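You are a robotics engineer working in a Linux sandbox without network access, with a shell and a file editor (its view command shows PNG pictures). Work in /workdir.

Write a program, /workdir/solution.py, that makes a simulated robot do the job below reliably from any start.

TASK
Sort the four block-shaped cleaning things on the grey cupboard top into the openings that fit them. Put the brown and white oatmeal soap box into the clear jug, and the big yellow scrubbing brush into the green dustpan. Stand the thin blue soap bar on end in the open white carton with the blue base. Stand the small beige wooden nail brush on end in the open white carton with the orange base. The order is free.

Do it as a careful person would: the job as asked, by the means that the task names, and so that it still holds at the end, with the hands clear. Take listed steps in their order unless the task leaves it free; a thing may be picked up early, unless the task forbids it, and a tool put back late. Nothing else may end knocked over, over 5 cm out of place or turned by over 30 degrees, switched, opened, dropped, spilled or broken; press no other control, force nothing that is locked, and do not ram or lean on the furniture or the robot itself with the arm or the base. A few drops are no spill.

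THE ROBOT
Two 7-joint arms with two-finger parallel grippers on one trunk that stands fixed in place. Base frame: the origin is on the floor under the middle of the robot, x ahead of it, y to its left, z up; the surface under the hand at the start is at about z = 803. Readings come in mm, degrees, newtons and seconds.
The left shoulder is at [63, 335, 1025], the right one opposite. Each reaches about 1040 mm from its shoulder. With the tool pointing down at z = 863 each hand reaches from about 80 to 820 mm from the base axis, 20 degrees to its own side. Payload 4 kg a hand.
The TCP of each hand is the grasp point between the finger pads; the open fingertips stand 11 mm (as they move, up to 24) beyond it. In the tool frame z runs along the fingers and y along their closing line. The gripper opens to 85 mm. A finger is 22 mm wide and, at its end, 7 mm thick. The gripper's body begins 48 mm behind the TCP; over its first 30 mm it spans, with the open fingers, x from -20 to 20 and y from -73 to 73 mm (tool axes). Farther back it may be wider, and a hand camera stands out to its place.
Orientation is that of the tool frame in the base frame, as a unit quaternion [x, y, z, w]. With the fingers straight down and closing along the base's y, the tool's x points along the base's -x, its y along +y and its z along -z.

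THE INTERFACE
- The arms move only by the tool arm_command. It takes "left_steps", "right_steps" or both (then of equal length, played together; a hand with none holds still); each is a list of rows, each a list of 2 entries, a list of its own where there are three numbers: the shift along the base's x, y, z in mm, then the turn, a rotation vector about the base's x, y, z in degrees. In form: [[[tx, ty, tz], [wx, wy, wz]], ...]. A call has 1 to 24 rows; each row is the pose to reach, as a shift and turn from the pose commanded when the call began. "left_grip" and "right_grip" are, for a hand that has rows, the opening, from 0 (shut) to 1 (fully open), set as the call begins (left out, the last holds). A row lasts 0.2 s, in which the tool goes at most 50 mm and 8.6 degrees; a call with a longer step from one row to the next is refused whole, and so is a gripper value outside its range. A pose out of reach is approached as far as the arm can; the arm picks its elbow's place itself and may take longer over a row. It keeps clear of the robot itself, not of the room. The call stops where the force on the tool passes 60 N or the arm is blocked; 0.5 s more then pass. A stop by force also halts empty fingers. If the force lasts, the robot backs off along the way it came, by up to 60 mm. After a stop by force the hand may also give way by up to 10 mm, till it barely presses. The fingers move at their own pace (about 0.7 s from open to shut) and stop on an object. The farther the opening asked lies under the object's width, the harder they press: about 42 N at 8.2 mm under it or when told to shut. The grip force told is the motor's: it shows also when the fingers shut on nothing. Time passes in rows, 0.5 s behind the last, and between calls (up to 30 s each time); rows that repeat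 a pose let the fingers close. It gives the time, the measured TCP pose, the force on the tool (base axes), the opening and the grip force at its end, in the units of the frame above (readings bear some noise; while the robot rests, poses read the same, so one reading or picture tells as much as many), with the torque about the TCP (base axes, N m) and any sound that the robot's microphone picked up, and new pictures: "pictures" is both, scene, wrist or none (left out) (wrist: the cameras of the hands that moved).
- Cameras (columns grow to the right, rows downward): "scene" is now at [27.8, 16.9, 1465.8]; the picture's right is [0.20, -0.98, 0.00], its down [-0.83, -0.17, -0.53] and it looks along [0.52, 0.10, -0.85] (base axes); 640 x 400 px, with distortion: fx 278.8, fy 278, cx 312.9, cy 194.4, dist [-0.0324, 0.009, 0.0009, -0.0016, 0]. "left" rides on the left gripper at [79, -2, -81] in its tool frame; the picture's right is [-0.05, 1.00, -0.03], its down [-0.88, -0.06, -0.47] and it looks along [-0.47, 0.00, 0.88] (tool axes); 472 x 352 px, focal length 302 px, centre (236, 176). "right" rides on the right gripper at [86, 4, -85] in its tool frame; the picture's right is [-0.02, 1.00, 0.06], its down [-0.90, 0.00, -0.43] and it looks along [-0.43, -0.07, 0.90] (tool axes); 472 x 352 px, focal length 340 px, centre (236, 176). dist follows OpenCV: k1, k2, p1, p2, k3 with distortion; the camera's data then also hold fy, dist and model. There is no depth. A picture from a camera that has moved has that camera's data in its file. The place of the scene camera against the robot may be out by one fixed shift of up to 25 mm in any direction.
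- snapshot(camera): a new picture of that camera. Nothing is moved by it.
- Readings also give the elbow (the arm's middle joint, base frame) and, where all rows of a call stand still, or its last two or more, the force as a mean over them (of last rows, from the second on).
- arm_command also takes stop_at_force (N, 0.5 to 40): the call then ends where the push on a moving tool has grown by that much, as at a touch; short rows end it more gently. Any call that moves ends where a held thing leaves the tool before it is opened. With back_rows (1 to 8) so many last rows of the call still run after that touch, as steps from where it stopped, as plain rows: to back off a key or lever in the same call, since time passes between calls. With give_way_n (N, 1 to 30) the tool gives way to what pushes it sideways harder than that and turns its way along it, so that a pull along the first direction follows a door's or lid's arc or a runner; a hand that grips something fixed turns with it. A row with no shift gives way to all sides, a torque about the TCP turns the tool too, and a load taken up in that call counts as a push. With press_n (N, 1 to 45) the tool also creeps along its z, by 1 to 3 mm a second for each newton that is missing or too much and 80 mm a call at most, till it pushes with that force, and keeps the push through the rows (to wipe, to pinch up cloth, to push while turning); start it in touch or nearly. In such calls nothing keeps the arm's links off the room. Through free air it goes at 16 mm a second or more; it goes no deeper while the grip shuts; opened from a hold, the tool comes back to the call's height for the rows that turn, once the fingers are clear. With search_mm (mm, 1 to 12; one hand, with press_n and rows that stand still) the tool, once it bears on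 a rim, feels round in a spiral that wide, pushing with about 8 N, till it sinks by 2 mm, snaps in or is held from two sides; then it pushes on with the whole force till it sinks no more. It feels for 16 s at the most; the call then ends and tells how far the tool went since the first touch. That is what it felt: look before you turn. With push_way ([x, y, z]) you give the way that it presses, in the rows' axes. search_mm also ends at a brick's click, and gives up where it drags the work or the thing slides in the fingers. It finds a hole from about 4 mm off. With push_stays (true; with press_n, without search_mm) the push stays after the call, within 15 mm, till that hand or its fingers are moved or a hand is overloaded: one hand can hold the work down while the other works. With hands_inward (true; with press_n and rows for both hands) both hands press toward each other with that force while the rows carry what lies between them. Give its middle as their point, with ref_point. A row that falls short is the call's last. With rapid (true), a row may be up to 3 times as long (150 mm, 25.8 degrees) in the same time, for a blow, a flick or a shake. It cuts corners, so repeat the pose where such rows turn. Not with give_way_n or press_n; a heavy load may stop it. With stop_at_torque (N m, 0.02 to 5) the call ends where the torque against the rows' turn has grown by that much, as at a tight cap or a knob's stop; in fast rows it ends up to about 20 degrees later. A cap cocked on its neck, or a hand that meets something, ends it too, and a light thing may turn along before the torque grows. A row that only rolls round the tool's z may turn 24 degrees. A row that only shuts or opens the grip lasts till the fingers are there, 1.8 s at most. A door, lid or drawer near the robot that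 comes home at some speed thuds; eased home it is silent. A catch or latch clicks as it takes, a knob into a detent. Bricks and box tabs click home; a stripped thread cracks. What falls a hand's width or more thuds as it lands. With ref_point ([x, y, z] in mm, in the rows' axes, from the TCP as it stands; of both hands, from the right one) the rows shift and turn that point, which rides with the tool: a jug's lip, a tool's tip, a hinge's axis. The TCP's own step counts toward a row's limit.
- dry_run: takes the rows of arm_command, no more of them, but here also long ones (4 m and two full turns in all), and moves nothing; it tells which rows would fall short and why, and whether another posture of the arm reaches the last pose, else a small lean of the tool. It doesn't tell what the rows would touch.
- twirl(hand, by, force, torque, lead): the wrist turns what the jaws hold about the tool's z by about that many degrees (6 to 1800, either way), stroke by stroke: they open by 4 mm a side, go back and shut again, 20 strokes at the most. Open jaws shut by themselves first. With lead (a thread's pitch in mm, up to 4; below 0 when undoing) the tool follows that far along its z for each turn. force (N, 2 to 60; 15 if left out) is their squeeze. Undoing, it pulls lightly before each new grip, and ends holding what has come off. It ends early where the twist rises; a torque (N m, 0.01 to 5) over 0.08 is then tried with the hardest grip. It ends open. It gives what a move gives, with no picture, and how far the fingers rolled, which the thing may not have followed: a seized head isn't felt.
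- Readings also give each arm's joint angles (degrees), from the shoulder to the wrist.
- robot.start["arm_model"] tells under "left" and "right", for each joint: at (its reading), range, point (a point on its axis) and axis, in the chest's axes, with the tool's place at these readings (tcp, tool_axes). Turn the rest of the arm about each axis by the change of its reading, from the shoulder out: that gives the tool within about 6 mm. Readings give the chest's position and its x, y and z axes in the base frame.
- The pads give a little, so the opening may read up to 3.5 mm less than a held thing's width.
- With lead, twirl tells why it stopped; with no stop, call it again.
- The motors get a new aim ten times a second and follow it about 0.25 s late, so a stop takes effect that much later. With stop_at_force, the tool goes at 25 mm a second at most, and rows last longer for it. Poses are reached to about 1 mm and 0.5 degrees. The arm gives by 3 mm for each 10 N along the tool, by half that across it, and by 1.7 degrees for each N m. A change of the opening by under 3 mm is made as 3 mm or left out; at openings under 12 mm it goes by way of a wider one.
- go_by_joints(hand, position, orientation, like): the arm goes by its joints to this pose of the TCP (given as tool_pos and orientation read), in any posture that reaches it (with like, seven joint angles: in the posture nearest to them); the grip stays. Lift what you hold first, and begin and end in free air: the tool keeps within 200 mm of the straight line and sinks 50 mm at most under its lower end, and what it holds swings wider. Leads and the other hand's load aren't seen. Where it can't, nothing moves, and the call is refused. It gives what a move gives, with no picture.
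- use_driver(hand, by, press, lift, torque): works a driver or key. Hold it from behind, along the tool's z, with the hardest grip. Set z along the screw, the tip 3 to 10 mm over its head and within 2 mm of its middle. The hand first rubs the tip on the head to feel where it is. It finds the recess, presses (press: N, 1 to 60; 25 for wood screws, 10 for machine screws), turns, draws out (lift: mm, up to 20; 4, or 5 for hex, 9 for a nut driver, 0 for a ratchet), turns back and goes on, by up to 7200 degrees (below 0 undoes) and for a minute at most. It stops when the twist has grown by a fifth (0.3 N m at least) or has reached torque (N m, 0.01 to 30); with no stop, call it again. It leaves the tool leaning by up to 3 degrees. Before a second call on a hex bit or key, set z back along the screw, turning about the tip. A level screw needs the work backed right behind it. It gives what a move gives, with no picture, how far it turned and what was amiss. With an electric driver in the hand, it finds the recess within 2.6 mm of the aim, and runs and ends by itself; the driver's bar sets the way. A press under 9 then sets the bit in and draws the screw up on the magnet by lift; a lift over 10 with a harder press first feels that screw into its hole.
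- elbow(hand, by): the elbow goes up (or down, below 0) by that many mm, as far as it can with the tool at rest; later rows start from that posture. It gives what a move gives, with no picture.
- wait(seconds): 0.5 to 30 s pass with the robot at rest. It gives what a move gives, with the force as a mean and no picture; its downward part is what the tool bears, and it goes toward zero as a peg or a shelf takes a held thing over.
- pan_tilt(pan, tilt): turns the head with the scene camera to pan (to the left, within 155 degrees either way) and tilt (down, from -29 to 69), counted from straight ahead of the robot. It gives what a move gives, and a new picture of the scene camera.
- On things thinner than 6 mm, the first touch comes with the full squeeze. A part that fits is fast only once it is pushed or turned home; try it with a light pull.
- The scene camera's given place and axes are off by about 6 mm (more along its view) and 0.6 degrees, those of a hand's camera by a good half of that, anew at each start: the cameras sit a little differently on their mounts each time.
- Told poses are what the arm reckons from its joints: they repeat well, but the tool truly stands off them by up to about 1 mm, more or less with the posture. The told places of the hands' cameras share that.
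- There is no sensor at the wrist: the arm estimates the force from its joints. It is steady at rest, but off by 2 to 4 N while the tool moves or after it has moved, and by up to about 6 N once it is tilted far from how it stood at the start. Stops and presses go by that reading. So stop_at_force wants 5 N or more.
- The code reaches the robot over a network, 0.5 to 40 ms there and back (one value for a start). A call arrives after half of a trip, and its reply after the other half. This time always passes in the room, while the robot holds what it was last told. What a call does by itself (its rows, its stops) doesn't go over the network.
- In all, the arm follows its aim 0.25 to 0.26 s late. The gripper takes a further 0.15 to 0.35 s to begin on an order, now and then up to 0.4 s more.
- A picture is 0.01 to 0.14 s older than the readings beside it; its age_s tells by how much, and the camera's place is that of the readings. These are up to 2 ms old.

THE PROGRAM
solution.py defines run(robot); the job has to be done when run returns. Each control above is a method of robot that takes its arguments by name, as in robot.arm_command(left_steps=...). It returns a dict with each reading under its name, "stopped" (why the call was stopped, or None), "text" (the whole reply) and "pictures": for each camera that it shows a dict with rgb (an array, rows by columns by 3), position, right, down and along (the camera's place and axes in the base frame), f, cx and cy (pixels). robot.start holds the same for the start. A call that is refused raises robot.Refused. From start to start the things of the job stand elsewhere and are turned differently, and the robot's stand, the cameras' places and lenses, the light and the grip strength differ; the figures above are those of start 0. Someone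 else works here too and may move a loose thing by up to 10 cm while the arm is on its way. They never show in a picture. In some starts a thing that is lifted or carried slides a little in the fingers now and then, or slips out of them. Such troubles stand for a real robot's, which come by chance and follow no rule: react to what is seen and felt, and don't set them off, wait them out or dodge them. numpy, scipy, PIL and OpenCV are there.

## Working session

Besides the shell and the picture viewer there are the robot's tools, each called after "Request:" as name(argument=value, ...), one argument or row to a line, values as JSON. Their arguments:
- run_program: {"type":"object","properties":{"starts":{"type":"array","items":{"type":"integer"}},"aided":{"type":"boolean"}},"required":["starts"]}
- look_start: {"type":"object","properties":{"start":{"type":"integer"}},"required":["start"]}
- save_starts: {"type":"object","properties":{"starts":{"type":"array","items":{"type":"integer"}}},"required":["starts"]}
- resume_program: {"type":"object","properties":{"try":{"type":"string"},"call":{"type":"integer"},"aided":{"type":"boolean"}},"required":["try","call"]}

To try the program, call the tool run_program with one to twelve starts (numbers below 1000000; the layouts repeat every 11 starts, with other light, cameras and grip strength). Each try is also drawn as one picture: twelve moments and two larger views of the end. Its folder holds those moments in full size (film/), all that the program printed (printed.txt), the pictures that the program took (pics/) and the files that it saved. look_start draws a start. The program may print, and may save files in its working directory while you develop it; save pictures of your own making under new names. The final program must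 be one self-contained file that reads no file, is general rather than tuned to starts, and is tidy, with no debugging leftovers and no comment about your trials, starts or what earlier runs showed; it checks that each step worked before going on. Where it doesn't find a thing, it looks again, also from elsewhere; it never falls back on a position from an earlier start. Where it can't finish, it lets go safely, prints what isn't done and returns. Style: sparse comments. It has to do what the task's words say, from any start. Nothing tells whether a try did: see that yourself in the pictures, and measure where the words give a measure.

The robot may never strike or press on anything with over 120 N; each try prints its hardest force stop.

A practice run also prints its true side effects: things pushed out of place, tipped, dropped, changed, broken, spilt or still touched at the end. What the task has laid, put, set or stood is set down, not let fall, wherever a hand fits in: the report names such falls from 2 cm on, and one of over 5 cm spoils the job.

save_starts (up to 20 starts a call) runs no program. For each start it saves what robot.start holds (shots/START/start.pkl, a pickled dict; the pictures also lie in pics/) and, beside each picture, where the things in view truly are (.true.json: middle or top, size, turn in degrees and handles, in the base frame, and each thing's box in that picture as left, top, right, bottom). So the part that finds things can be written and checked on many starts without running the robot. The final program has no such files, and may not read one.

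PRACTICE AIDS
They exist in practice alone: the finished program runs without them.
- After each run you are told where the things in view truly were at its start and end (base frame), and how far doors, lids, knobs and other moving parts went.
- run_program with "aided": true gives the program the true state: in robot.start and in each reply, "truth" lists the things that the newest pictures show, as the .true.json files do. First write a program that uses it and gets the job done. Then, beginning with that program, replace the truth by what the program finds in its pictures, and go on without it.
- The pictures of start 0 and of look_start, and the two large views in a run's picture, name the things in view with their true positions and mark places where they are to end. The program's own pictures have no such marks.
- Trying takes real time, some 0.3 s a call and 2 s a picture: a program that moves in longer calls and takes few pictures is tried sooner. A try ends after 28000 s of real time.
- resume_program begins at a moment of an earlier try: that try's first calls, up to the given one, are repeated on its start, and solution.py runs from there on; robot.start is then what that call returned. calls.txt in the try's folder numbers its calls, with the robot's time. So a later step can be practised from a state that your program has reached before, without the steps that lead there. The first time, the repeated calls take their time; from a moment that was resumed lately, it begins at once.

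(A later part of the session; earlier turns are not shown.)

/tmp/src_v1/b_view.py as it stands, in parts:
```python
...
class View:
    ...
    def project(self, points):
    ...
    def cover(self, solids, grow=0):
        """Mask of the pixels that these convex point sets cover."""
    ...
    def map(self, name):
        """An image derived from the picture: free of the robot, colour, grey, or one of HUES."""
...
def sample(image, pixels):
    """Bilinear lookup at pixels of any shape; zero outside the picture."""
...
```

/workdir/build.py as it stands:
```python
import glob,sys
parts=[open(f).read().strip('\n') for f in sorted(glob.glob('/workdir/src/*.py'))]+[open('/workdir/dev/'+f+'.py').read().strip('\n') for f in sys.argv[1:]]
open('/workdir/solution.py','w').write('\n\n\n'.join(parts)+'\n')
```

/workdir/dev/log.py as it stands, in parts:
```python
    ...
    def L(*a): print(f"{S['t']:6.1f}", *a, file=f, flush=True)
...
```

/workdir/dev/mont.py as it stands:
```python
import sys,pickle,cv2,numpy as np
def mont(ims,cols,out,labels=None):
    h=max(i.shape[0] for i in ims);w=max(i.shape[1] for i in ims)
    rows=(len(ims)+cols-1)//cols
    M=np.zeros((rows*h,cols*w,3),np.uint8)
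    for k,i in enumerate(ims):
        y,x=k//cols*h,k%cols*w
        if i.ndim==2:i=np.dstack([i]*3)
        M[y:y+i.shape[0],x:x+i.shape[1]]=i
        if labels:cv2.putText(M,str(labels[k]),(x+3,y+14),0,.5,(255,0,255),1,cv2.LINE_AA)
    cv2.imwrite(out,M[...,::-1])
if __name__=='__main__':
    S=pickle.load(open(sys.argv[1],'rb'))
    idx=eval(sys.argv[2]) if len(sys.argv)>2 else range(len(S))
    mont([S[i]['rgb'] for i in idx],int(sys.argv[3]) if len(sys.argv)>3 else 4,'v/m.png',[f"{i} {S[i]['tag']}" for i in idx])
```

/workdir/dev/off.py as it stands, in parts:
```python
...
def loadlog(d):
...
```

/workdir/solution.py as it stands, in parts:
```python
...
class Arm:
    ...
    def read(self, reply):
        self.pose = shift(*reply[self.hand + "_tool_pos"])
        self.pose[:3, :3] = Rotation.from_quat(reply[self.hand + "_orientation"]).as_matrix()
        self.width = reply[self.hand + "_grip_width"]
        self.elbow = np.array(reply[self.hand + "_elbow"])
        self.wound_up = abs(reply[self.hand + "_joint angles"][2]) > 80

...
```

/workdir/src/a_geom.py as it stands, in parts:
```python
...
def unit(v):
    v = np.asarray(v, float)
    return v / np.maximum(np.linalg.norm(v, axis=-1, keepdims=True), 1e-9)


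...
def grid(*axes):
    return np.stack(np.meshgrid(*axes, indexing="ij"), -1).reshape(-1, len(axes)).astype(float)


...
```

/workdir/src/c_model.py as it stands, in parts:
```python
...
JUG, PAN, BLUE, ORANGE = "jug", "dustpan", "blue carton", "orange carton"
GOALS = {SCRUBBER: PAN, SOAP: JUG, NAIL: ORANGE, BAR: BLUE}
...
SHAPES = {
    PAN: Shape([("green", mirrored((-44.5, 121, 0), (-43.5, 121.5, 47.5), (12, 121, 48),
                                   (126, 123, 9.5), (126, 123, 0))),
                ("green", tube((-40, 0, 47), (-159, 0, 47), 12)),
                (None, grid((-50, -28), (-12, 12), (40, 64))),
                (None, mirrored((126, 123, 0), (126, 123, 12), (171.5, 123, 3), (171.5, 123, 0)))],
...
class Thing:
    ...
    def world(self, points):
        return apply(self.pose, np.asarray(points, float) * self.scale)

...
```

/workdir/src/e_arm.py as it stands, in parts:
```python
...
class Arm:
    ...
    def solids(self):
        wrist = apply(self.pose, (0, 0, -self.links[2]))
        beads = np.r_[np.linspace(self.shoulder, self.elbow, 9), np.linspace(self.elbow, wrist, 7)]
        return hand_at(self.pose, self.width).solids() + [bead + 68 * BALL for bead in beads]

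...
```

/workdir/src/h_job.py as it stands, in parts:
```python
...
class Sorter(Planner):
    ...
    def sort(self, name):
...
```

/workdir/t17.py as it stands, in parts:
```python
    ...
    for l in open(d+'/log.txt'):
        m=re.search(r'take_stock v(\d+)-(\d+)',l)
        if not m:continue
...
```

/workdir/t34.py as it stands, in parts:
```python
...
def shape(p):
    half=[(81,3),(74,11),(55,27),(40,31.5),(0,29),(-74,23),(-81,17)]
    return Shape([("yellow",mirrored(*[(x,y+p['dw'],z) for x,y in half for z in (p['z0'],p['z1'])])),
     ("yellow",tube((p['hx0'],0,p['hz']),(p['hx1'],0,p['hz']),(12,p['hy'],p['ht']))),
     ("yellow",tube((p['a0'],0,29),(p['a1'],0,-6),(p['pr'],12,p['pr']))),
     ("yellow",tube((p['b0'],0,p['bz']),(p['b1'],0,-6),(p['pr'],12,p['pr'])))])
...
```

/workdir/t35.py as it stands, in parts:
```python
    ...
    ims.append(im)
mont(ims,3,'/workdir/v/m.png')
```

View /workdir/runs/025_start55/film.png

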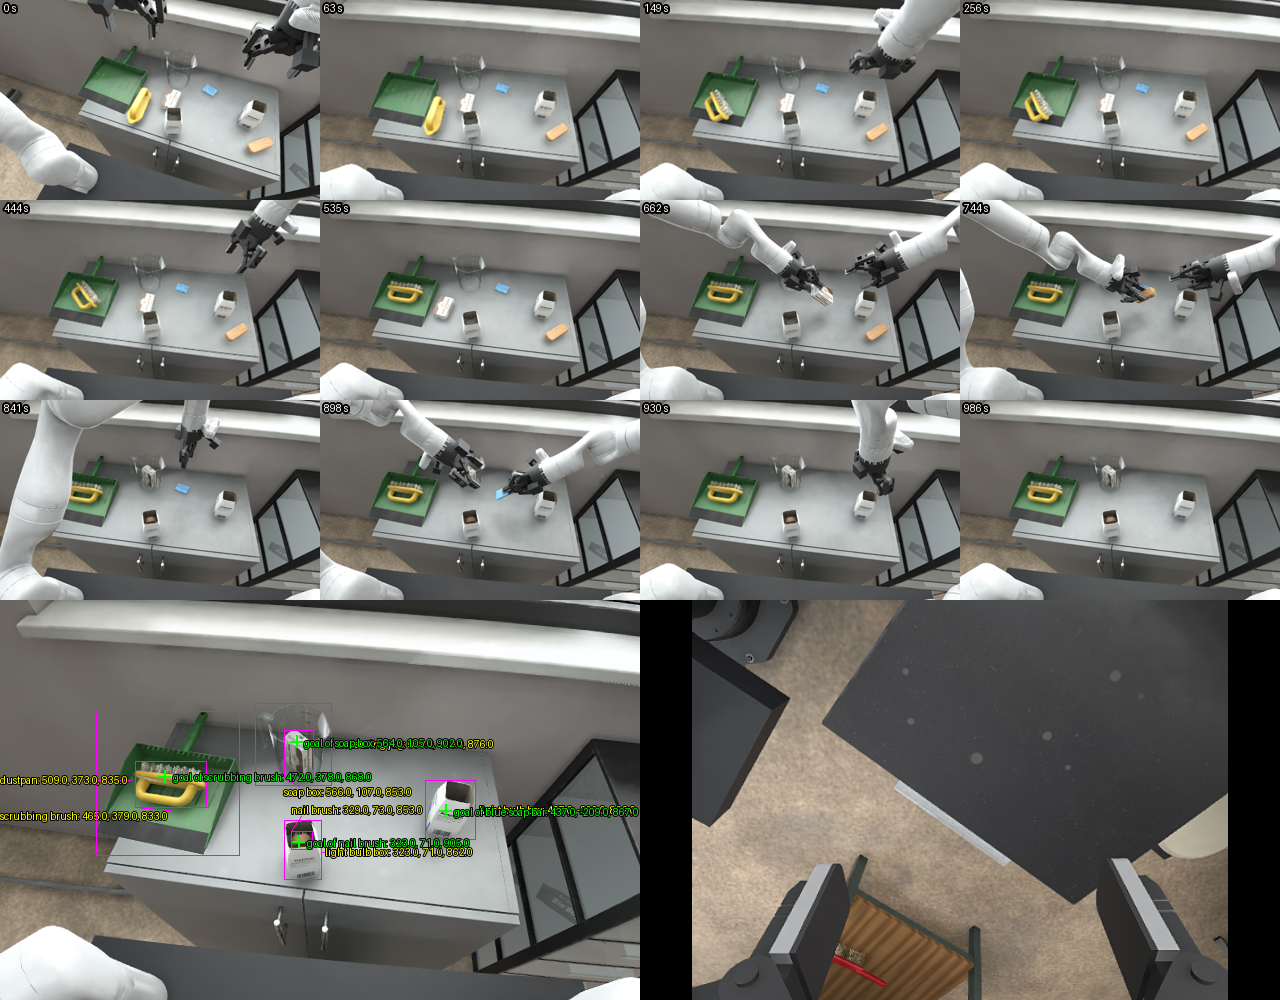

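```bash
cd /workdir && python - <<'E'
import re
for st in (57,55,51,61):
  prev={}
  for l in open(f'runs/025_start{st}/log.txt'):
    m=re.search(r'\. (\w+) ([lr]) .*?\} \[(.*?)\].* q \[(.*?)\]',l)
    if not m: continue
    q=list(map(int,m[4].split())); p=prev.get(m[2])
    s=f"{l[:6]} {m[1]} {m[2]} {m[3]} {q[:3]}"
    if p and (abs(q[2])>100)!=(abs(p[0][2])>100): print(st,re.sub(' +',' ',p[1]+'  ->  '+s))
    prev[m[2]]=q,s
E
W=200 ./lg 025_start57 690 1140 | grep -v recheck
```

```text
57  50.2 arm_c r 460. -119. 1048. [80, 16, 75] -> 53.4 arm_c r 394. -227. 1098. [118, 27, 130]
57  64.8 arm_c r 390. -640. 1180. [102, -28, 117] -> 71.9 go_by r 390. -640. 1180. [-40, 20, 7]
57 1064.6 arm_c r 479. -133. 1097. [-115, -44, -98] -> 1067.5 elbow r 478. -133. 1098. [-140, -27, -164]
57 1078.3 arm_c r 475. -241. 1081. [-147, -23, -127] -> 1083.1 arm_c r 408. -560. 1161. [-175, -38, -84]
57 1344.0 arm_c l 390. 640. 1180. [-65, 25, -41] -> 1355.9 arm_c l 347. 45. 1114. [-81, -22, -106]
57 1373.2 arm_c l 522. 151. 1068. [-139, -34, -121] -> 1378.6 arm_c l 411. 561. 1162. [-175, -38, -85]
55  821.9 arm_c r 390. -640. 1180. [99, -37, 94] -> 824.5 elbow r 390. -640. 1180. [117, -22, 150]
55  824.5 elbow r 390. -640. 1180. [117, -22, 150] -> 832.1 go_by r 390. -640. 1180. [-41, 20, 4]
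51  9.2 arm_c r 390. -640. 1180. [105, -26, 124] -> 16.4 go_by r 390. -640. 1181. [-40, 20, 6]
61  8.8 arm_c r 390. -641. 1180. [104, -26, 123] -> 15.9 go_by r 390. -640. 1180. [-40, 20, 5]
 691.0 inspect right
 693.7 TROUBLE in inspect right the right hand has lost what it held
 693.7 TROUBLE in stow right blue soap bar the right hand has lost what it held
 693.7 survey blue soap bar blue carton
 751.0 take_stock v103-113 dustpa 0.59 [521. 278. 804.] | blue c 0.61 [379. -31. 804.] | orange 0.60 [ 337. -268. 804.] | scrubb 0.73 [481. 286. 850.] | blue s 0.73 [520. -54. 833.] tilt109 | jug 0.45
 751.0 plan_pick blue soap bar None
 751.0 drag blue soap bar left 
 804.3 survey blue soap bar
 862.8 take_stock v116-126 dustpa 0.58 [521. 278. 804.] | blue c 0.59 [379. -31. 804.] | orange 0.61 [ 337. -268. 804.] | scrubb 0.73 [481. 286. 850.] | blue s 0.77 [509. -55. 809.] | jug 0.46 [583. -
 862.8 plan_pick blue soap bar left lean/roll [-12. 0.] at [-24.4 0. 20.4] w 61 cost 4.0
 862.8 pick blue soap bar left 
 905.5 hand_over left 
 915.3 TROUBLE in hand_over left the left hand has lost what it held
 915.3 survey blue soap bar blue carton
 982.7 take_stock v131-141 dustpa 0.59 [521. 278. 804.] | blue c 0.60 [379. -31. 804.] | orange 0.62 [ 337. -268. 804.] | scrubb 0.73 [481. 286. 850.] | blue s 0.66 [ 477. -244. 809.] | jug 0.47 [583.
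 982.7 plan_pick blue soap bar right lean/roll [0. 0.] at [ 0. 0. 18.6] w 61 cost 0.0
 982.7 pick blue soap bar right 
1025.6 TROUBLE in pick blue soap bar right the fingers closed to 33 mm, which is not its width
1025.6 survey blue soap bar blue carton
1093.9 take_stock v146-156 dustpa 0.59 [521. 278. 804.] | blue c 0.61 [379. -31. 804.] | orange 0.60 [ 337. -268. 804.] | scrubb 0.74 [481. 286. 850.] | blue s 0.72 [ 498. -163. 809.] | jug 0.47 [583.
1093.9 plan_pick blue soap bar right lean/roll [12. 0.] at [-4.4 0. 20.4] w 61 cost 0.0
1093.9 pick blue soap bar right 
1131.6 TROUBLE in pick blue soap bar right the right hand has lost what it held
1131.6 survey blue soap bar blue carton
```

```bash
cd /workdir && python build.py && awk 'length>120{print FILENAME": "FNR": "length}' src/*.py; python -m pyflakes solution.py 2>&1 | head; python - <<'E'
import ast,re,collections
s=open('solution.py').read();t=ast.parse(s)
names=set()
for n in ast.walk(t):
    if isinstance(n,(ast.FunctionDef,ast.ClassDef)):names.add(n.name)
    if isinstance(n,ast.Name) and isinstance(n.ctx,ast.Store):names.add(n.id)
    if isinstance(n,ast.Attribute) and isinstance(n.ctx,ast.Store):names.add(n.attr)
    if isinstance(n,ast.arg):names.add(n.arg)
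print([n for n in names if len(re.findall(r'\b'+n+r'\b',s))<2])
for f in ast.walk(t):
    if isinstance(f,ast.FunctionDef):
        st={n.id for n in ast.walk(f) if isinstance(n,ast.Name) and isinstance(n.ctx,ast.Store)}|{a.arg for a in f.args.args}
        ld={n.id for n in ast.walk(f) if isinstance(n,ast.Name) and isinstance(n.ctx,ast.Load)}
        if st-ld-{'_'}:print(f.name,st-ld-{'_'})
E
cat src/b_view.py src/d_find.py
```

```text
src/g_plan.py: 222: 122
src/g_plan.py: 225: 121
python3.13: No module named pyflakes
['on_level']
# ---------------------------------------------------------------- pictures

HUES = {"blue": (205, 45), "warm": (24, 24), "yellow": (52, 19), "green": (120, 50)}


class Mount:
    """What is learnt about one camera: how it truly sits, and its colour cast."""

    def __init__(self):
        self.fix = np.eye(4)
        self.white = np.ones(3, np.float32)
        self.slack = 14


class View:
    """One picture, its camera, and the robot's parts that may hide things in it."""

    def __init__(self, camera, picture, mount, robot_parts):
        self.camera, self.mount, self.robot_parts = camera, mount, robot_parts
        self.rgb = np.ascontiguousarray(picture["rgb"], np.uint8)
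        self.told = shift(*picture["position"])
        axes = np.array([picture["right"], picture["down"], picture["along"]]).T
        self.told[:3, :3] = Rotation.from_matrix(axes).as_matrix()
        self.focal = np.array([picture["f"], picture.get("fy", picture["f"])], float)
        self.centre = np.array([picture["cx"], picture["cy"]], float) - 0.5
        self.dist = np.array(picture.get("dist", np.zeros(5)), float)
        self.maps = {}

    @property
    def pose(self):
        return self.told @ self.mount.fix

    @property
    def eye(self):
        return self.pose[:3, 3]

    def project(self, points):
        local = apply(inverse(self.pose), points)
        xy = np.clip(local[..., :2] / np.maximum(local[..., 2:], 1.0), -8, 8)
        if self.dist.any():
            k1, k2, p1, p2, k3 = self.dist
            x, y = xy[..., 0], xy[..., 1]
            r = x * x + y * y
            gain = 1 + np.minimum(r, 2.5) * (k1 + np.minimum(r, 2.5) * (k2 + r * k3))
            xy = np.stack([x * gain + 2 * p1 * x * y + p2 * (r + 2 * x * x),
                           y * gain + p1 * (r + 2 * y * y) + 2 * p2 * x * y], -1)
        return xy * self.focal + self.centre

    def local_rays(self, pixels):
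        xy = (np.asarray(pixels, float).reshape(-1, 2) - self.centre) / self.focal
        if self.dist.any():
            xy = cv2.undistortPoints(xy[:, None], np.eye(3), self.dist)[:, 0]
        return unit(np.c_[xy, np.ones(len(xy))])

    def on_level(self, pixels, z):
        rays = self.local_rays(pixels) @ self.pose[:3, :3].T
        return self.eye + rays * (z - self.eye[2]) / np.minimum(rays[:, 2:], -1e-3)

    def cover(self, solids, grow=0):
        """Mask of the pixels that these convex point sets cover."""
        mask = np.zeros(self.rgb.shape[:2], np.uint8)
        pose = self.pose
        for points in solids:
            if np.all((points - pose[:3, 3]) @ pose[:3, 2] < 20):
                continue
            hull = cv2.convexHull(np.round(self.project(points)).astype(np.int32))
            cv2.fillConvexPoly(mask, hull, 1)
        if grow:
            disc = cv2.getStructuringElement(cv2.MORPH_ELLIPSE, (2 * abs(grow) + 1,) * 2)
            mask = (cv2.dilate if grow > 0 else cv2.erode)(mask, disc)
        return mask

    def map(self, name):
        """An image derived from the picture: free of the robot, colour, grey, or one of HUES."""
        if name not in self.maps:
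            if name == "free":
                image = 1 - self.cover(self.robot_parts, self.mount.slack)
                image[:3] = image[-3:] = image[:, :3] = image[:, -3:] = 0
            elif name == "colour":
                image = cv2.GaussianBlur(self.rgb.astype(np.float32) / 255, (0, 0), 0.7)
                burnt = np.clip((image.min(2, keepdims=True) - 0.88) / 0.1, 0, 1)
                image /= self.mount.white * (1 - burnt) + burnt
            elif name == "grey":
                image = self.map("colour").mean(2)
            else:
                hue, saturation, value = cv2.split(cv2.cvtColor(self.map("colour"), cv2.COLOR_RGB2HSV))
                middle, reach = HUES[name]
                fit = np.clip(2.5 * (1 - np.abs((hue - middle + 180) % 360 - 180) / reach), 0, 1)
                image = fit * saturation * value / (value + 0.08)
            self.maps[name] = image
        return self.maps[name]


def sample(image, pixels):
    """Bilinear lookup at pixels of any shape; zero outside the picture."""
    flat = np.asarray(pixels, np.float32).reshape(-1, 2)
    rows = len(flat) // 256 + 1
    padded = np.zeros((rows * 256, 2), np.float32)
    padded[:len(flat)] = flat
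    values = cv2.remap(image, padded.reshape(rows, 256, 2), None, cv2.INTER_LINEAR)
    return values.reshape(rows * 256, -1)[:len(flat)].reshape(np.shape(pixels)[:-1] + image.shape[2:])


def landmarks(view, table):
    """SIFT features of the picture as seen from straight above the cupboard."""
    xs, ys = np.arange(-330, 300, 0.9), np.arange(-480, 480, 0.9)
    pixels = view.project(apply(table, grid(xs, ys, [20]))).reshape(len(xs), len(ys), 2)
    grey = cv2.GaussianBlur(cv2.cvtColor(view.rgb, cv2.COLOR_RGB2GRAY), (0, 0), 0.6)
    mask = cv2.erode(sample(view.map("free"), pixels), np.ones((13, 13), np.uint8))
    keys, codes = cv2.SIFT_create(700, contrastThreshold=0.015).detectAndCompute(sample(grey, pixels), mask)
    if len(keys) < 2:
        return None
    spots = sample(pixels.astype(np.float32), np.array([key.pt for key in keys]) - 0.25)
    return view.local_rays(spots), unit(np.sqrt(codes)), np.array([key.angle for key in keys])


def crossing(eye_a, rays_a, eye_b, rays_b):
    """Signed miss of two bundles of rays, and the points where they pass each other."""
    normal = np.cross(rays_a, rays_b)
    size = np.maximum(np.linalg.norm(normal, axis=-1), 1e-6)
    reach = np.sum(np.cross(eye_b - eye_a, rays_b) * normal, -1) / size ** 2
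    return normal @ (eye_b - eye_a) / size, eye_a + rays_a * reach[..., None]


def track_landmarks(views, table):
    """Sightings of common points: which point, in which view, along which ray."""
    marks = {i: mark for i, view in enumerate(views) if (mark := landmarks(view, table))}
    links = []
    for i, j in itertools.combinations(marks, 2):
        (rays_a, codes_a, angles_a), (rays_b, codes_b, angles_b) = marks[i], marks[j]
        likeness = codes_a @ codes_b.T
        likeness[np.abs((angles_a[:, None] - angles_b + 180) % 360 - 180) > 20] = 0
        a, b = np.nonzero(likeness > 0.88)
        miss, points = crossing(views[i].eye, rays_a[a] @ views[i].pose[:3, :3].T,
                                views[j].eye, rays_b[b] @ views[j].pose[:3, :3].T)
        slack = 40 if "scene" in (views[i].camera, views[j].camera) else 18
        good = (np.abs(miss) < slack) & (np.abs(points[:, 2] - table[2, 3] - 50) < 80 + slack)
        links += [(likeness[m, n], (i, m), (j, n)) for m, n in zip(a[good], b[good])]
    tracks = {}
    for _, first, second in sorted(links, reverse=True):
        one, two = (tracks.setdefault(key, {key[0]: key[1]}) for key in (first, second))
        if not one.keys() & two.keys():
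            one.update(two)
            tracks.update({key: one for key in two.items()})
    tracks = [track for track in {id(track): track for track in tracks.values()}.values() if len(track) > 2]
    return [(k, i, marks[i][0][m]) for k, track in enumerate(tracks) for i, m in track.items()]


def calibrate(views, table, mounts):
    """Corrects the camera mounts so that rays to common points meet; tells whether there were enough."""
    sightings = track_landmarks(views, table)
    if len(sightings) < 60:
        return False
    point, seen, local = map(np.array, zip(*sightings))
    spread = np.concatenate([[14] * 3 + [0.6] * 3 if name == "scene" else [3] * 3 + [0.35] * 3 for name in mounts])
    weight = np.ones(len(point))

    def misses(x):
        for mount, six in zip(mounts.values(), (x * spread).reshape(-1, 6)):
            mount.fix = shift(*six[:3]) @ turn(*six[3:])
        poses = np.array([view.pose for view in views])[seen]
        rays = np.einsum("nij,nj->ni", poses[:, :3, :3], local)
        across = np.eye(3) - rays[:, :, None] * rays[:, None]
        lhs = np.tile(np.eye(3) * 1e-9, (point.max() + 1, 1, 1))
        rhs = np.zeros((point.max() + 1, 3, 1))
        np.add.at(lhs, point, across * weight[:, None, None])
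        np.add.at(rhs, point, across @ poses[:, :3, 3:] * weight[:, None, None])
        sight = np.linalg.solve(lhs, rhs)[point] - poses[:, :3, 3:]
        return (across @ sight)[..., 0] * 320 / np.linalg.norm(sight, axis=1)

    x = np.zeros(len(spread))
    for limit in (8, 5, 3, 2, 1.5, 1, 1, 1):
        for _ in range(3):
            weight = 1 / (1 + np.sum(misses(x) ** 2, 1) / limit ** 2) ** 2 + 1e-7
        x = least_squares(lambda v: np.r_[(misses(v) * np.sqrt(weight)[:, None]).ravel(), v], x, max_nfev=4).x
    misses(x)
    top = apply(table, grid(np.arange(-150, 150, 10), np.arange(-330, 150, 10), [0]))
    for mount in mounts.values():
        colours = np.concatenate([sample(view.rgb, view.project(top))[sample(view.map("free"), view.project(top)) > 0]
                                  for view in views if view.mount is mount]) + 1.0
        colours = colours[colours.max(1) <= max(245, np.percentile(colours.max(1), 50))]
        mount.white = np.median(colours / colours.mean(1, keepdims=True), 0).astype(np.float32)
        mount.slack = 4
    for view in views:
        view.maps.clear()
    return True
# ---------------------------------------------------------------- finding things

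# Freedom of a fit: shifts along and turns about three axes, and scale.
ON_TOP = (30, 30, 0, 0, 0, 20, 0)
SIZED = (30, 30, 0, 0, 0, 20, 0.02)
NUDGED = (1.5, 1.5, 0.5, 0, 0, 1.5, 0)
IN_GRIP = (8, 0.5, 8, 1.5, 10, 0.7, 0)
LOOSE = (20, 20, 20, 15, 15, 15, 0)
# Share of a thing's outline that has to lie on clear edges.
GONE, SEEN, FOUND, SURE, CLEAR = 0.22, 0.3, 0.38, 0.5, 0.55


def along_line(view, thing, line, spacing):
    """Evenly spread points of a polyline, their pixels, and the normals to its right in the world."""
    pixels = view.project(thing.world(line))
    steps = np.diff(pixels, axis=0)
    lengths = np.linalg.norm(steps, axis=1) + 1e-9
    ends = np.cumsum(lengths)
    count = int(np.clip(ends[-1] / spacing, 8, 160))
    run = (np.arange(count) + 0.5) * ends[-1] / count
    index = np.searchsorted(ends, run)
    points = line[index + 1] - np.diff(line, axis=0)[index] * ((ends[index] - run) / lengths[index])[:, None]
    return points, view.project(thing.world(points)), (steps / lengths[:, None])[index, ::-1] * (-1, 1)


def outline(view, thing, free):
    """The visible edges of a thing: (cue, model points, pixels, outward normals)."""
    solids = [(cue, points) for cue, points in thing.shape.solids if cue]
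    hulls, lines = [], []
    for cue, points in solids:
        pixels = view.project(thing.world(points))
        order = closed(cv2.convexHull(pixels.astype(np.float32), clockwise=True, returnPoints=False)[:, 0])
        hulls.append(pixels[order])
        lines.append((cue, points[order]))
    eye = apply(inverse(thing.pose), view.eye)
    lines += [(cue, line) for cue, line, side in thing.shape.lines if unit(eye - line[0]) @ side > 0.25]
    for k, (cue, line) in enumerate(lines):
        points, pixels, normals = along_line(view, thing, line, 3.0)
        seen = sample(free, pixels) > 0
        for hull in hulls[:k] + hulls[k + 1:] if k < len(hulls) else ():
            outward = unit(np.diff(hull, axis=0))[:, ::-1] * (-1, 1)
            seen &= (pixels @ outward.T - np.sum(hull[1:] * outward, 1)).max(1) > 0.5
        if seen.any():
            yield cue, points[seen], pixels[seen], normals[seen]


def edge_offsets(view, cue, pixels, normals, reach):
    """For each point, how far out along its normal the edge lies, and how clear it is (0 to 1)."""
    steps = np.arange(-reach - 3, reach + 4.0)
    spots = pixels[:, None] + normals[:, None] * steps[:, None]
    aside = normals[:, None, ::-1] * (1, -1)
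    image = view.map(cue if cue in HUES else "colour" if cue == "plain" else "grey")
    profile = sample(image, np.array([spots - aside, spots + aside])).mean(0)
    drop = profile[:, 1:-3] - profile[:, 3:-1]
    crest = profile[:, 2:-2] - (profile[:, :-4] + profile[:, 4:]) / 2
    if cue == "plain":
        response = np.linalg.norm(drop, axis=2) / 0.07
    elif cue == "rim":
        response = np.maximum(crest, -0.5 * crest) / 0.02 - np.abs(drop) / 0.06
    else:
        response = {"crack": -crest, "hole": -0.5 * drop}.get(cue, drop) / 0.045
    before, middle, after = response[:, :-2], response[:, 1:-1], response[:, 2:]
    peaks = np.where((middle >= before) & (middle > after), np.maximum(middle, 0), 0)
    best = np.arange(len(pixels)), np.argmax(peaks / (peaks + 1.5) * (1 - 0.5 * (steps[3:-3] / reach) ** 2), 1)
    fine = (before - after)[best] / np.minimum(2 * (before - 2 * middle + after)[best], -1e-6)
    return steps[3:-3][best[1]] + np.clip(fine, -0.5, 0.5), peaks[best] ** 2 / (1 + peaks[best] ** 2)


def unhidden(view, thing, others):
    """Mask of the pixels where neither the robot nor another thing stands before this one."""
    front = []
    for other in others:
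        offset = other.position - thing.position
        if other.shape.hides and (offset[2] > 70 or (view.eye - thing.position)[:2] @ offset[:2] > 0):
            front += other.solids()
    return view.map("free") & (1 - view.cover(front, 2)) if front else view.map("free")


def fit(thing, views, others=(), freedom=ON_TOP, pivot=None, reaches=(9, 6, 4, 3, 2)):
    """A copy of the thing, moved within its freedom until its edges meet those in the views."""
    thing = thing.moved(thing.pose)
    masks = [unhidden(view, thing, others) for view in views]
    freedom, total = np.array(freedom, float), np.zeros(7)
    for reach in reaches:
        axes, middle = (np.eye(3), thing.position) if pivot is None else (pivot[:3, :3], pivot[:3, 3])
        rows, offsets, weights = [], [], []
        for view, mask in zip(views, masks):
            for cue, points, pixels, normals in outline(view, thing, mask):
                offset, clarity = edge_offsets(view, cue, pixels, normals, reach)
                spots = thing.world(points)
                slope = np.sum((view.project(spots + 0.1 * np.eye(3)[:, None]) - pixels) * normals, 2).T * 10
                rows.append(np.c_[slope @ axes, np.radians(np.cross(spots - middle, slope)) @ axes,
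                                  np.sum(slope * (spots - thing.position), 1)] * freedom)
                offsets.append(offset)
                weights.append(clarity)
        if not rows:
            thing.score = thing.support = 0.0
            break
        rows, offsets, clarity = np.concatenate(rows), np.concatenate(offsets), np.concatenate(weights)
        step = np.zeros(7)
        for _ in range(4):
            weights = 0.2 * clarity / (1 + ((offsets - rows @ step) / (0.4 * reach)) ** 2)
            step = np.linalg.solve(rows.T * weights @ rows + np.eye(7), rows.T @ (weights * offsets) - total)
        total += step
        change = step * freedom
        thing.pose = shift(*middle + axes @ change[:3]) @ turn(*axes @ change[3:6]) @ shift(*-middle) @ thing.pose
        thing.scale *= 1 + change[6]
        thing.support = len(offsets)
        thing.score = np.sum(clarity * np.exp(-((offsets - rows @ step) / 1.5) ** 2)) / (len(offsets) + 4 * len(views))
    return thing


def plan_marks(shape, rest):
    """Level outlines (cue, polyline) by which a shape lying this way is known from above."""
    lines = [(cue, apply(rest, line)) for cue, line, side in shape.lines if rest[2, :3] @ side > 0.9]
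    cue, points = shape.solids[0]
    if cue in HUES or shape is SHAPES[SOAP]:
        points = apply(rest, points)
        rim = closed(points[ConvexHull(points[:, :2]).vertices])
        rim[:, 2] = 15 if shape is SHAPES[PAN] else points[:, 2].max() - 2
        lines.append((cue, rim))
    return lines


def proposals(shape, rest, views, level, others, count, cell=3.0):
    """Likely poses of a shape on the level plane, by matching its marks against all views at once."""
    xs, ys = np.arange(-300, 300, cell), np.arange(-540, 540, cell)
    yaws = np.arange(-16, 16.1, 1.0) if shape is CUPBOARD else np.arange(0, shape.period, 10.0)
    masks = [view.map("free") & (1 - view.cover([p for o in others if o.shape.hides for p in o.solids()], 2))
             for view in views]
    scores = np.zeros((len(yaws), len(xs), len(ys)), np.float32)
    for cue, line in plan_marks(shape, rest):
        plane = apply(level, grid(xs, ys, [line[:, 2].mean()])).reshape(len(xs), len(ys), 3)
        sums, seen = 0, 0
        for view, mask in zip(views, masks):
            pixels = view.project(plane)
            free = cv2.erode(sample(mask, pixels), np.ones((3, 3), np.uint8)).astype(np.float32)
            colour = sample(cv2.GaussianBlur(view.map("colour"), (0, 0), 0.8), pixels)
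            dx, dy = np.gradient(colour, axis=(0, 1))
            power = np.sum(dx * dx + dy * dy, 2) + 1e-3
            paint = np.minimum(sample(view.map(cue), pixels) / 0.25, 1) if cue in HUES else \
                -2.5 * colour.mean(2) + 1.4 if cue == "hole" else 0 * free
            sums = sums + free * np.array([np.sum(dx * dx - dy * dy, 2) / power, np.sum(2 * dx * dy, 2) / power, paint])
            seen = seen + free
        evidence = [cv2.GaussianBlur(layer / (seen + 0.7), (0, 0), 0.8) for layer in sums]
        half = int(np.linalg.norm(line[:, :2], axis=1).max() / cell) + 5
        for k, yaw in enumerate(yaws):
            corners = apply(turn(z=yaw), line)[:, 1::-1] / cell + half
            stencils = np.zeros((3, 2 * half + 1, 2 * half + 1), np.float32)
            for a, b in zip(corners[:-1], corners[1:]):
                angle = 2 * np.arctan2(b[0] - a[0], b[1] - a[1])
                for stencil, value in zip(stencils, (-np.cos(angle), -np.sin(angle))):
                    cv2.line(stencil, np.round(a).astype(int), np.round(b).astype(int), value)
            stencils[:2] /= np.hypot(stencils[0], stencils[1]).sum()
            inside = cv2.fillPoly(stencils[2].copy(), [np.round(corners).astype(np.int32)], 1.0)
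            around = cv2.dilate(inside, np.ones((5, 5), np.uint8)) - inside
            stencils[2] = inside / inside.sum() - around / around.sum()
            for layer, stencil in zip(evidence, stencils):
                if layer.any():
                    scores[k] += cv2.filter2D(layer, -1, stencil, borderType=cv2.BORDER_CONSTANT)
    best, which = scores.max(0), scores.argmax(0)
    best[(np.abs(xs)[:, None] > 225) | (np.abs(ys) > 420)] = -9
    i, j = np.nonzero(best == ndimage.maximum_filter(best, 11))
    return [level @ shift(xs[i[k]], ys[j[k]]) @ turn(z=yaws[which[i[k], j[k]]]) @ rest
            for k in np.argsort(-best[i, j])[:count]]


def resting(shape, rest, scale=1.0):
    """The rest pose raised until the shape's lowest point is at z = 0."""
    return shift(z=-apply(rest, shape.corners * scale)[:, 2].min()) @ rest


def best_of(things):
    return max(things, key=lambda thing: thing.score)


def find_cupboard(views, guess, rises):
    freedom = (30, 30, 15 * (len(views) > 1), 0, 0, 5, 0)
    rough = best_of(fit(Thing(CUPBOARD, pose), views, (), freedom) for z in rises
                    for pose in proposals(CUPBOARD, np.eye(4), views, guess @ shift(z=z), (), 1))
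    return best_of(fit(rough.moved(rough.pose @ shift(x)), views, (), freedom) for x in (-18, 0, 18))


def base_colour(carton, views, others):
    """Which carton this is, by the colour printed low on its sides; None if that does not show."""
    shares = []
    for yaw in (0, 90):
        sums, count = np.zeros(2), 0
        for view, side in itertools.product(views, (-1, 1)):
            face = carton.pose @ turn(z=yaw) @ shift(30 * side)
            if side * unit(view.eye - face[:3, 3]) @ face[:3, 0] > 0.12:
                pixels = view.project(apply(face, grid([0], np.arange(-24, 25, 6), np.arange(5, 36, 6))))
                pixels = pixels[sample(unhidden(view, carton, others), pixels) > 0]
                sums += [np.sum(sample(view.map(hue), pixels) > 0.3) for hue in ("blue", "warm")]
                count += len(pixels)
        shares.append(sums / (count + 20))
    return (BLUE, ORANGE)[np.max(shares, 0).argmax()] if np.max(shares) > 0.06 else None


def is_pale(thing, views):
    """Whether the thing's middle mostly shows none of the bright colours."""
    spots = [(view, view.project(thing.position)) for view in views]
    tints = [max(sample(view.map(hue), pixel) for hue in ("green", "yellow", "blue"))
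             for view, pixel in spots if sample(view.map("free"), pixel)]
    return np.median(tints or [1]) < 0.2


def find(name, views, top, others):
    """The best sighting of a thing anywhere on the cupboard, however it lies."""
    shape = SHAPES[name]
    best, level = Thing(shape, top), []
    colours = [name] + [None for other in others for twin in CARTONS if other.shape is SHAPES[twin]]

    def is_better(thing, by=1.0):
        return (thing.score > by * best.score and thing.corners[:, 2].min() > top[2, 3] - 6
                and (name != SOAP or is_pale(thing, views))
                and not any(other.score > min(thing.score, SURE) and other.overlaps(thing) for other in others))

    for rest in shape.rests:
        for pose in proposals(shape, resting(shape, rest), views, top, others, 4):
            inside = any(other.shape.hollow and other.contains(Thing(shape, pose)) for other in others)
            thing = fit(Thing(shape, shift(z=FLOOR * inside) @ pose), views, others)
            if name in CARTONS:
                if base_colour(thing, views, others) not in colours:
                    continue
                thing = best_of(fit(thing.moved(thing.pose @ turn(z=yaw)), views, others, reaches=(5, 3, 2, 2))
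                                for yaw in (0, 90, 180, 270))
            level.append(thing)
            best = thing if is_better(thing) else best
        if best.score > CLEAR:
            break
    trials = [(best, SIZED)] + [(best, LOOSE)] * (name in GOALS)
    if name in GOALS and best.score < CLEAR:
        # It may be propped up on something.
        trials += [(thing.moved(placed(turn(*tilt) @ thing.pose, thing.position + 14 * UP)), LOOSE)
                   for thing in level for tilt in ((20, 0), (-20, 0), (0, 20), (0, -20))]
    freer = [fit(thing, views, others, freedom, reaches=(6, 4, 3, 2, 2) if thing is best else (14, 9, 9, 6, 4, 3, 2))
             for thing, freedom in trials]
    return best_of([best] + [thing for thing in freer if is_better(thing, 1.15)])
```

```bash
cd /workdir && cat dev/slips.py | head -30; python dev/slips.py runs/01[5-9]* runs/02* 2>&1 | tail -70 | cut -c1-150
```

```text
exec(open('/workdir/dev/off.py').read())
import re
for d in sys.argv[1:]:
    L=open(d+'/log.txt').read().split('\n')
    if not any('left the tool' in l or 'has lost' in l for l in L):continue
    V,top=loadlog(d);tg={};pos={};seen=set()
    for l in L:
        m=re.match(r' *([\d.]+) +\. arm_c (\w) \d+ \{(.*?)\} \[(.*?)\]',l)
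        if m:
            pos[m[2]]=np.array(m[4].split(),float)
            if 'grip' in m[3]:tg[m[2]]=float(m[1])
        m=re.match(r' *([\d.]+) TROUBLE in (\w+) .*the (\w)\w+ hand has lost',l)
        if m and m[1] not in seen:
            seen.add(m[1]);t=float(m[1]);ts=[float(v.tag.split()[1]) for v in V];i=int(np.searchsorted(ts,t+.1))
            if i>=len(V):continue
            n=[n for n in GOALS if n not in V[i].things and (n in V[i-1].things or n in V[i-1].held)][0]
            tr=[x for v in V[i:i+11] for x in v.truth or [] if x['name']==n]
            p=apply(inverse(top),pos[m[3]])
            print(d[5:],n[:6],m[2],f'after {t-tg[m[3]]:.0f}s at',np.round(p),*([np.round(apply(inverse(top),tr[0]['centre'])-p)[:2],tr[0]['tilt']] if tr else []))
015_start3 soap b inspect after 5s at [-98.  -3. 252.] [  49. -150.] 158
015_start4 scrubb pick after 1s at [-109.  117.  130.] [-5. -2.] 0
015_start4 nail b pick after 2s at [-156.  -41.  112.] [4. 4.] 0
015_start5 blue s hand_over after 12s at [-72. -76. 228.]
016_start13 soap b pick after 2s at [ -76. -144.   86.] [2. 1.] 0
016_start13 blue s pick after 2s at [ 106. -212.  140.] [23. -7.] 0
016_start15 nail b survey after 80s at [ -64. -195.  294.] [-303.  -31.] 180
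016_start16 nail b hand_over after 7s at [-124.  -43.  195.] [-3. -9.] 0
016_start18 nail b pick after 2s at [-157. -287.   85.] [ 2. -1.] 0
016_start19 blue s hand_over after 10s at [-109. -138.  216.] [ -9. -37.] 0
016_start21 nail b hand_over after 10s at [-101. -109.  205.] [98. 15.] 90
016_start22 nail b pick after 2s at [-138. -295.  133.] [80. -7.] 180
016_start22 nail b pick after 1s at [ -37. -343.   79.] [-18.  31.] 180
017_start13 nail b stow after 27s at [  20. -203.  200.] [-3. 12.] 180
017_start13 nail b pick after 2s at [  18. -177.   87.] [-4. -2.] 180
017_start15 scrubb pick after 2s at [-108.  118.  148.] [ -3. -11.] 0
017_start16 soap b stow after 54s at [-42. -66. 250.] [-44.  88.] 27
017_start16 soap b stow after 50s at [-48. -73. 223.] [-37. 115.] 180
017_start16 blue s pick after 2s at [-112. -327.   89.] [11. -0.] 0
017_start16 blue s hand_over after 5s at [-103. -324.  206.] [ 6. -5.] 0
017_start18 soap b hand_over after 8s at [-85. -92. 164.] [-3. -8.] 0
017_start18 soap b hand_over after 8s at [-40. -87. 120.] [ 45. -32.] 0
017_start28 soap b pick after 1s at [-121.  -29.   81.] [-1.  0.] 0
017_start28 soap b hand_over after 5s at [-42.  28. 116.] [-12. -30.] 0
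017_start28 nail b hand_over after 12s at [-56.  27. 126.] [   6. -123.] 180
017_start28 nail b pick after 2s at [-57. -82.  87.] [  3. -10.] 180
017_start28 nail b hand_over after 12s at [-36.  26. 156.] [-86.   7.] 180
018_start36 soap b pick after 2s at [-138.  -12.   90.] [-1.  0.] 0
018_start36 nail b hand_over after 61s at [-100.  -15.  154.] [64. 12.] 90
018_start36 blue s hand_over after 6s at [-50. -72. 131.]
018_start38 nail b pick after 2s at [-136.  -40.   96.] [ 68. -33.] 180
018_start41 scrubb pick after 2s at [-101.  138.  150.] [ -8. -73.] 106
018_start41 nail b inspect after 33s at [-85.   9. 154.] [-204. -266.] 0
018_start43 scrubb stow after 4s at [-27. 213. 191.] [-16. -31.] 0
018_start43 soap b pick after 2s at [-88. -31.  92.] [-2.  1.] 0
018_start43 soap b pick after 2s at [-89. -30.  92.] [-1. -0.] 0
018_start43 nail b inspect after 40s at [-90.   9. 124.] [ 1. 18.] 180
019_start16 soap b stow after 57s at [-17. -44. 303.] [32. 86.] 90
019_start36 soap b pick after 2s at [-138.  -12.   91.] [-1.  0.] 0
019_start43 scrubb stow after 4s at [-52. 168. 180.] [-66.  38.] 104
019_start46 scrubb pick after 2s at [-116.  148.  141.] [-16.   5.] 0
019_start46 blue s inspect after 7s at [  13. -267.  126.] [ -8. -57.] 0
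019_start49 blue s stow after 27s at [ -19. -243.  212.] [ 68. -37.] 180
022_start43 nail b survey after 97s at [-57. 221. 317.] [-319. -210.] 180
024_start43 soap b pick after 1s at [-83. -34.  75.] [-0.  1.] 0
024_start43 soap b hand_over after 5s at [-84. -42. 111.] [-2.  1.] 0
024_start43 blue s inspect after 30s at [-82.  -4. 112.] [-67. -53.] 180
025_start55 scrubb stow after 4s at [-38. 294. 184.] [-63.  33.] 106
025_start57 nail b stow after 28s at [ -19. -222.  212.] [12.  7.] 180
025_start57 nail b inspect after 9s at [  16. -273.  117.] [-80.  79.] 180
025_start57 blue s inspect after 36s at [ -26. -177.  169.] [ 69. 139.] 71
025_start57 blue s hand_over after 12s at [  14. -211.   96.] [ -6. -20.] 180
025_start57 blue s pick after 1s at [  14. -158.   74.]
025_start57 blue s inspect after 10s at [  13. -216.  251.]
```

```bash
cd /workdir && cat dev/off.py | head -40; cat > dev/peeks.py <<'E'
exec(open('/workdir/dev/off.py').read())
import re
tiles=[]
for d in sys.argv[1:]:
    V,top=loadlog(d);L=open(d+'/log.txt').read().split('\n')
    for k,l in enumerate(L):
        m=re.search(r'check_stowed \w+ (nail brush|blue soap bar) FINAL',l)
        if not m:continue
        i=int(re.search(r'carton v(\d+)',L[k-1])[1]);v=V[i];g=GOALS[m[1]];c=v.things[g]
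        c=c if isinstance(c,Thing) else Thing(SHAPES[g],*c)
        mouth=v.cover([c.world(c.shape.lines[0][1])],-2)>0
        a=v.map(SHAPES[m[1]].solids[0][0])[mouth]
        p=np.round(v.project(c.world((0,0,120)))).astype(int)
        im=cv2.resize(cv2.getRectSubPix(v.rgb,(110,110),(float(p[0]),float(p[1]))),(165,165))
        cv2.putText(im,f'{d[-2:]} {np.percentile(a,50):.2f} {np.percentile(a,90):.2f} {np.percentile(a,98):.2f}',(2,12),0,.4,(255,0,0));tiles.append(im)
while len(tiles)%8:tiles.append(0*tiles[0])
cv2.imwrite('/workdir/v/m.png',np.vstack([np.hstack(tiles[i:i+8]) for i in range(0,len(tiles),8)])[...,::-1])
E
python dev/peeks.py runs/025* runs/019*
```

```text
import sys,glob,pickle,time,os
sys.path.insert(0,'/workdir/dev')
from mont import mont
for _f in sorted(glob.glob('/workdir/src/*.py')): exec(compile(open(_f).read(),_f,'exec'))
np.set_printoptions(precision=1,suppress=True,linewidth=200)
def toolpose(st,h):
    T=shift(*st[h+'_tool_pos']);T[:3,:3]=Rotation.from_quat(st[h+'_orientation']).as_matrix();return T
def loadrun(d):
    S=pickle.load(open(d+'/shots.pkl','rb'))
    M={c:Mount() for c in ('left','right','scene')}
    V=[]
    for p in S:
        c=p['cam']
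        parts=[] if c=='scene' else [apply(toolpose(p['state'],c),b) for b in finger_blocks(p['state'][c+'_grip_width'])]
        v=View(c,p,M[c],parts)
        v.tag=p['tag'];v.truth=p['truth'];v.state=p['state'];V.append(v)
    return V,M
def loadcal(d,cal=None):
    V,M=loadrun(d);f=(cal or d)+'/cal.pkl'
    if not os.path.exists(f):
        calibrate([v for v in V if v.tag!='sill'],shift(480,50,800),M);pickle.dump({c:m.__dict__ for c,m in M.items()},open(f,'wb'))
    for c,x in pickle.load(open(f,'rb')).items():M[c].__dict__.update(x)
    return V
def rect(v,T,a,b,res,gridstep=0):
    xs=np.arange(a,-a,-res);ys=np.arange(b,-b,-res)
    im=sample(v.rgb,v.project(apply(T,grid(xs,ys,[0]))).reshape(len(xs),len(ys),2)).copy()
    if gridstep:
        g=gridstep
        for x in np.arange(-(a//g)*g,a,g):
            for y in np.arange(-(b//g)*g,b,g):
                cv2.circle(im,(int(round((b-y)/res)),int(round((a-x)/res))),2 if x==0 and y==0 else 1,(255,0,0) if x%(5*g) or y%(5*g) else (0,255,255),-1)
    return im
def tpose(t):
    T=shift(*t['centre'])@turn(z=t['yaw'])
    if t['name'] in('dustpan','measuring jug','light bulb box'):T[2,3]=t['foot_top_z'][0]
    if t['name']=='measuring jug':T=T@shift(-14)
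    return T
TN={PAN:'dustpan',JUG:'measuring jug',BLUE:'light bulb box',ORANGE:'light bulb box',BAR:BAR,NAIL:NAIL,SOAP:SOAP,SCRUBBER:SCRUBBER}
def terr(name,th,truth):
    c=[tpose(t) for t in truth if t['name']==TN[name]]
```

View /workdir/v/m.png

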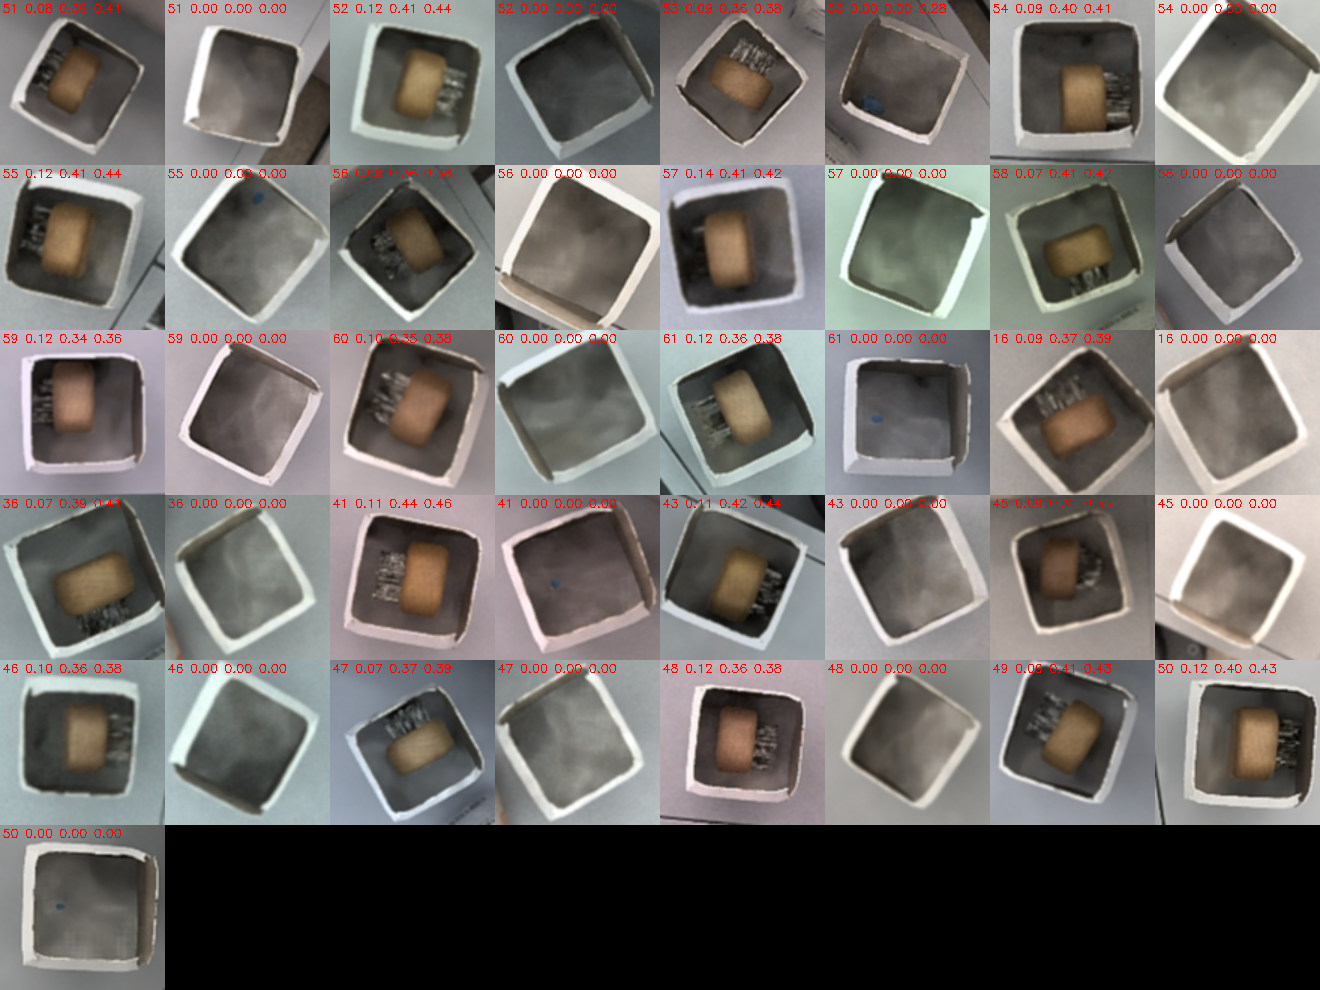

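```bash
cd /workdir && cat > dev/mouth.py <<'E'
exec(open('/workdir/dev/off.py').read())
import re
def share(c,views):
    spots=c.world(grid(np.arange(-16,17,2),np.arange(-16,17,2),[110]))
    out=[]
    for v in views:
        p=v.project(spots)
        out.append(np.mean(sample(v.map("free"),p)*(sample(v.map("warm"),p)>0.25))*(unit(v.eye-spots[0])[2]>0.7))
    return np.sort(out)[::-1][:2].round(2).tolist()
for d in sys.argv[1:]:
    V,top=loadlog(d);L=open(d+'/log.txt').read().split('\n');s=d[5:]
    for k,l in enumerate(L):
        if 'nail brush FINAL' in l:s+=' IN'
        m=re.search(r'take_stock v(\d+)-(\d+)',l)
        if not m:continue
        a,b=int(m[1]),int(m[2]);c=V[min(b+1,len(V)-1)].things.get(ORANGE)
        if c is None:continue
        c=c if isinstance(c,Thing) else Thing(SHAPES[ORANGE],*c)
        s+=f' {share(c,V[a:b+1])}'.replace('[0.0, 0.0]','0')
    print(s)
E
OMP_NUM_THREADS=1 python dev/mouth.py runs/025* runs/019* runs/018*
```

```text
025_start51 0 0 IN [0.59, 0.32]
025_start52 0 IN [0.64, 0.56]
025_start53 0 IN [0.43, 0.08]
025_start54 0 IN [0.62, 0.4]
025_start55 0 0 0 0 0 0 IN [0.62, 0.31]
025_start56 0 IN 0
025_start57 0 0 0 IN [0.46, 0.45] [0.47, 0.46] [0.46, 0.46] [0.47, 0.46] [0.46, 0.46] [0.46, 0.46] [0.46, 0.45] [0.47, 0.46]
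025_start58 0 IN [0.43, 0.43]
025_start59 [0.02, 0.0] [0.01, 0.0] IN [0.44, 0.32]
025_start60 0 IN 0
025_start61 0 IN [0.52, 0.46]
019_start16 0 0 0 IN 0
019_start36 0 0 0 IN [0.4, 0.4]
019_start41 0 IN [0.69, 0.68]
019_start43 0 [0.01, 0.0] [0.11, 0.0] [0.11, 0.0] IN [0.48, 0.37] [0.55, 0.49] [0.56, 0.49] [0.48, 0.36] [0.58, 0.53] [0.58, 0.53] [0.52, 0.36] [0.58, 0.53] [0.57, 0.53] [0.53, 0.35] [0.56, 0.52] [0.56, 0.52]
019_start45 0 0 IN 0
019_start46 0 0 IN [0.63, 0.44] [0.65, 0.45]
019_start47 0 IN [0.48, 0.47]
019_start48 0 0 IN [0.38, 0.36]
019_start49 0 0 IN 0 0 0 0 0 0 0 0 0 0 0 0 0 0 0 0
019_start50 0 IN [0.52, 0.48]
018_start34 0 0 IN 0
018_start35 0 0 IN [0.58, 0.48]
018_start36 0 0 0 IN [0.36, 0.36] [0.35, 0.35]
018_start37 0 0 IN [0.47, 0.4]
018_start38 0 0 0 IN 0
018_start39 0 0 IN [0.61, 0.53]
018_start40 0 IN [0.29, 0.28]
018_start41 0 0 [0.01, 0.0] 0 0 0 [0.01, 0.0] [0.01, 0.01] 0 0 [0.01, 0.0] [0.01, 0.0] 0 0 0 0 0 0 0 0 0 0 [0.01, 0.0] 0 0 [0.01, 0.0] [0.01, 0.0] 0 0 0 0 0 0
018_start42 0 0 IN [0.53, 0.4]
018_start43 0 0 0 0 0 IN [0.47, 0.42]
018_start44 0 0 IN [0.46, 0.45]
```

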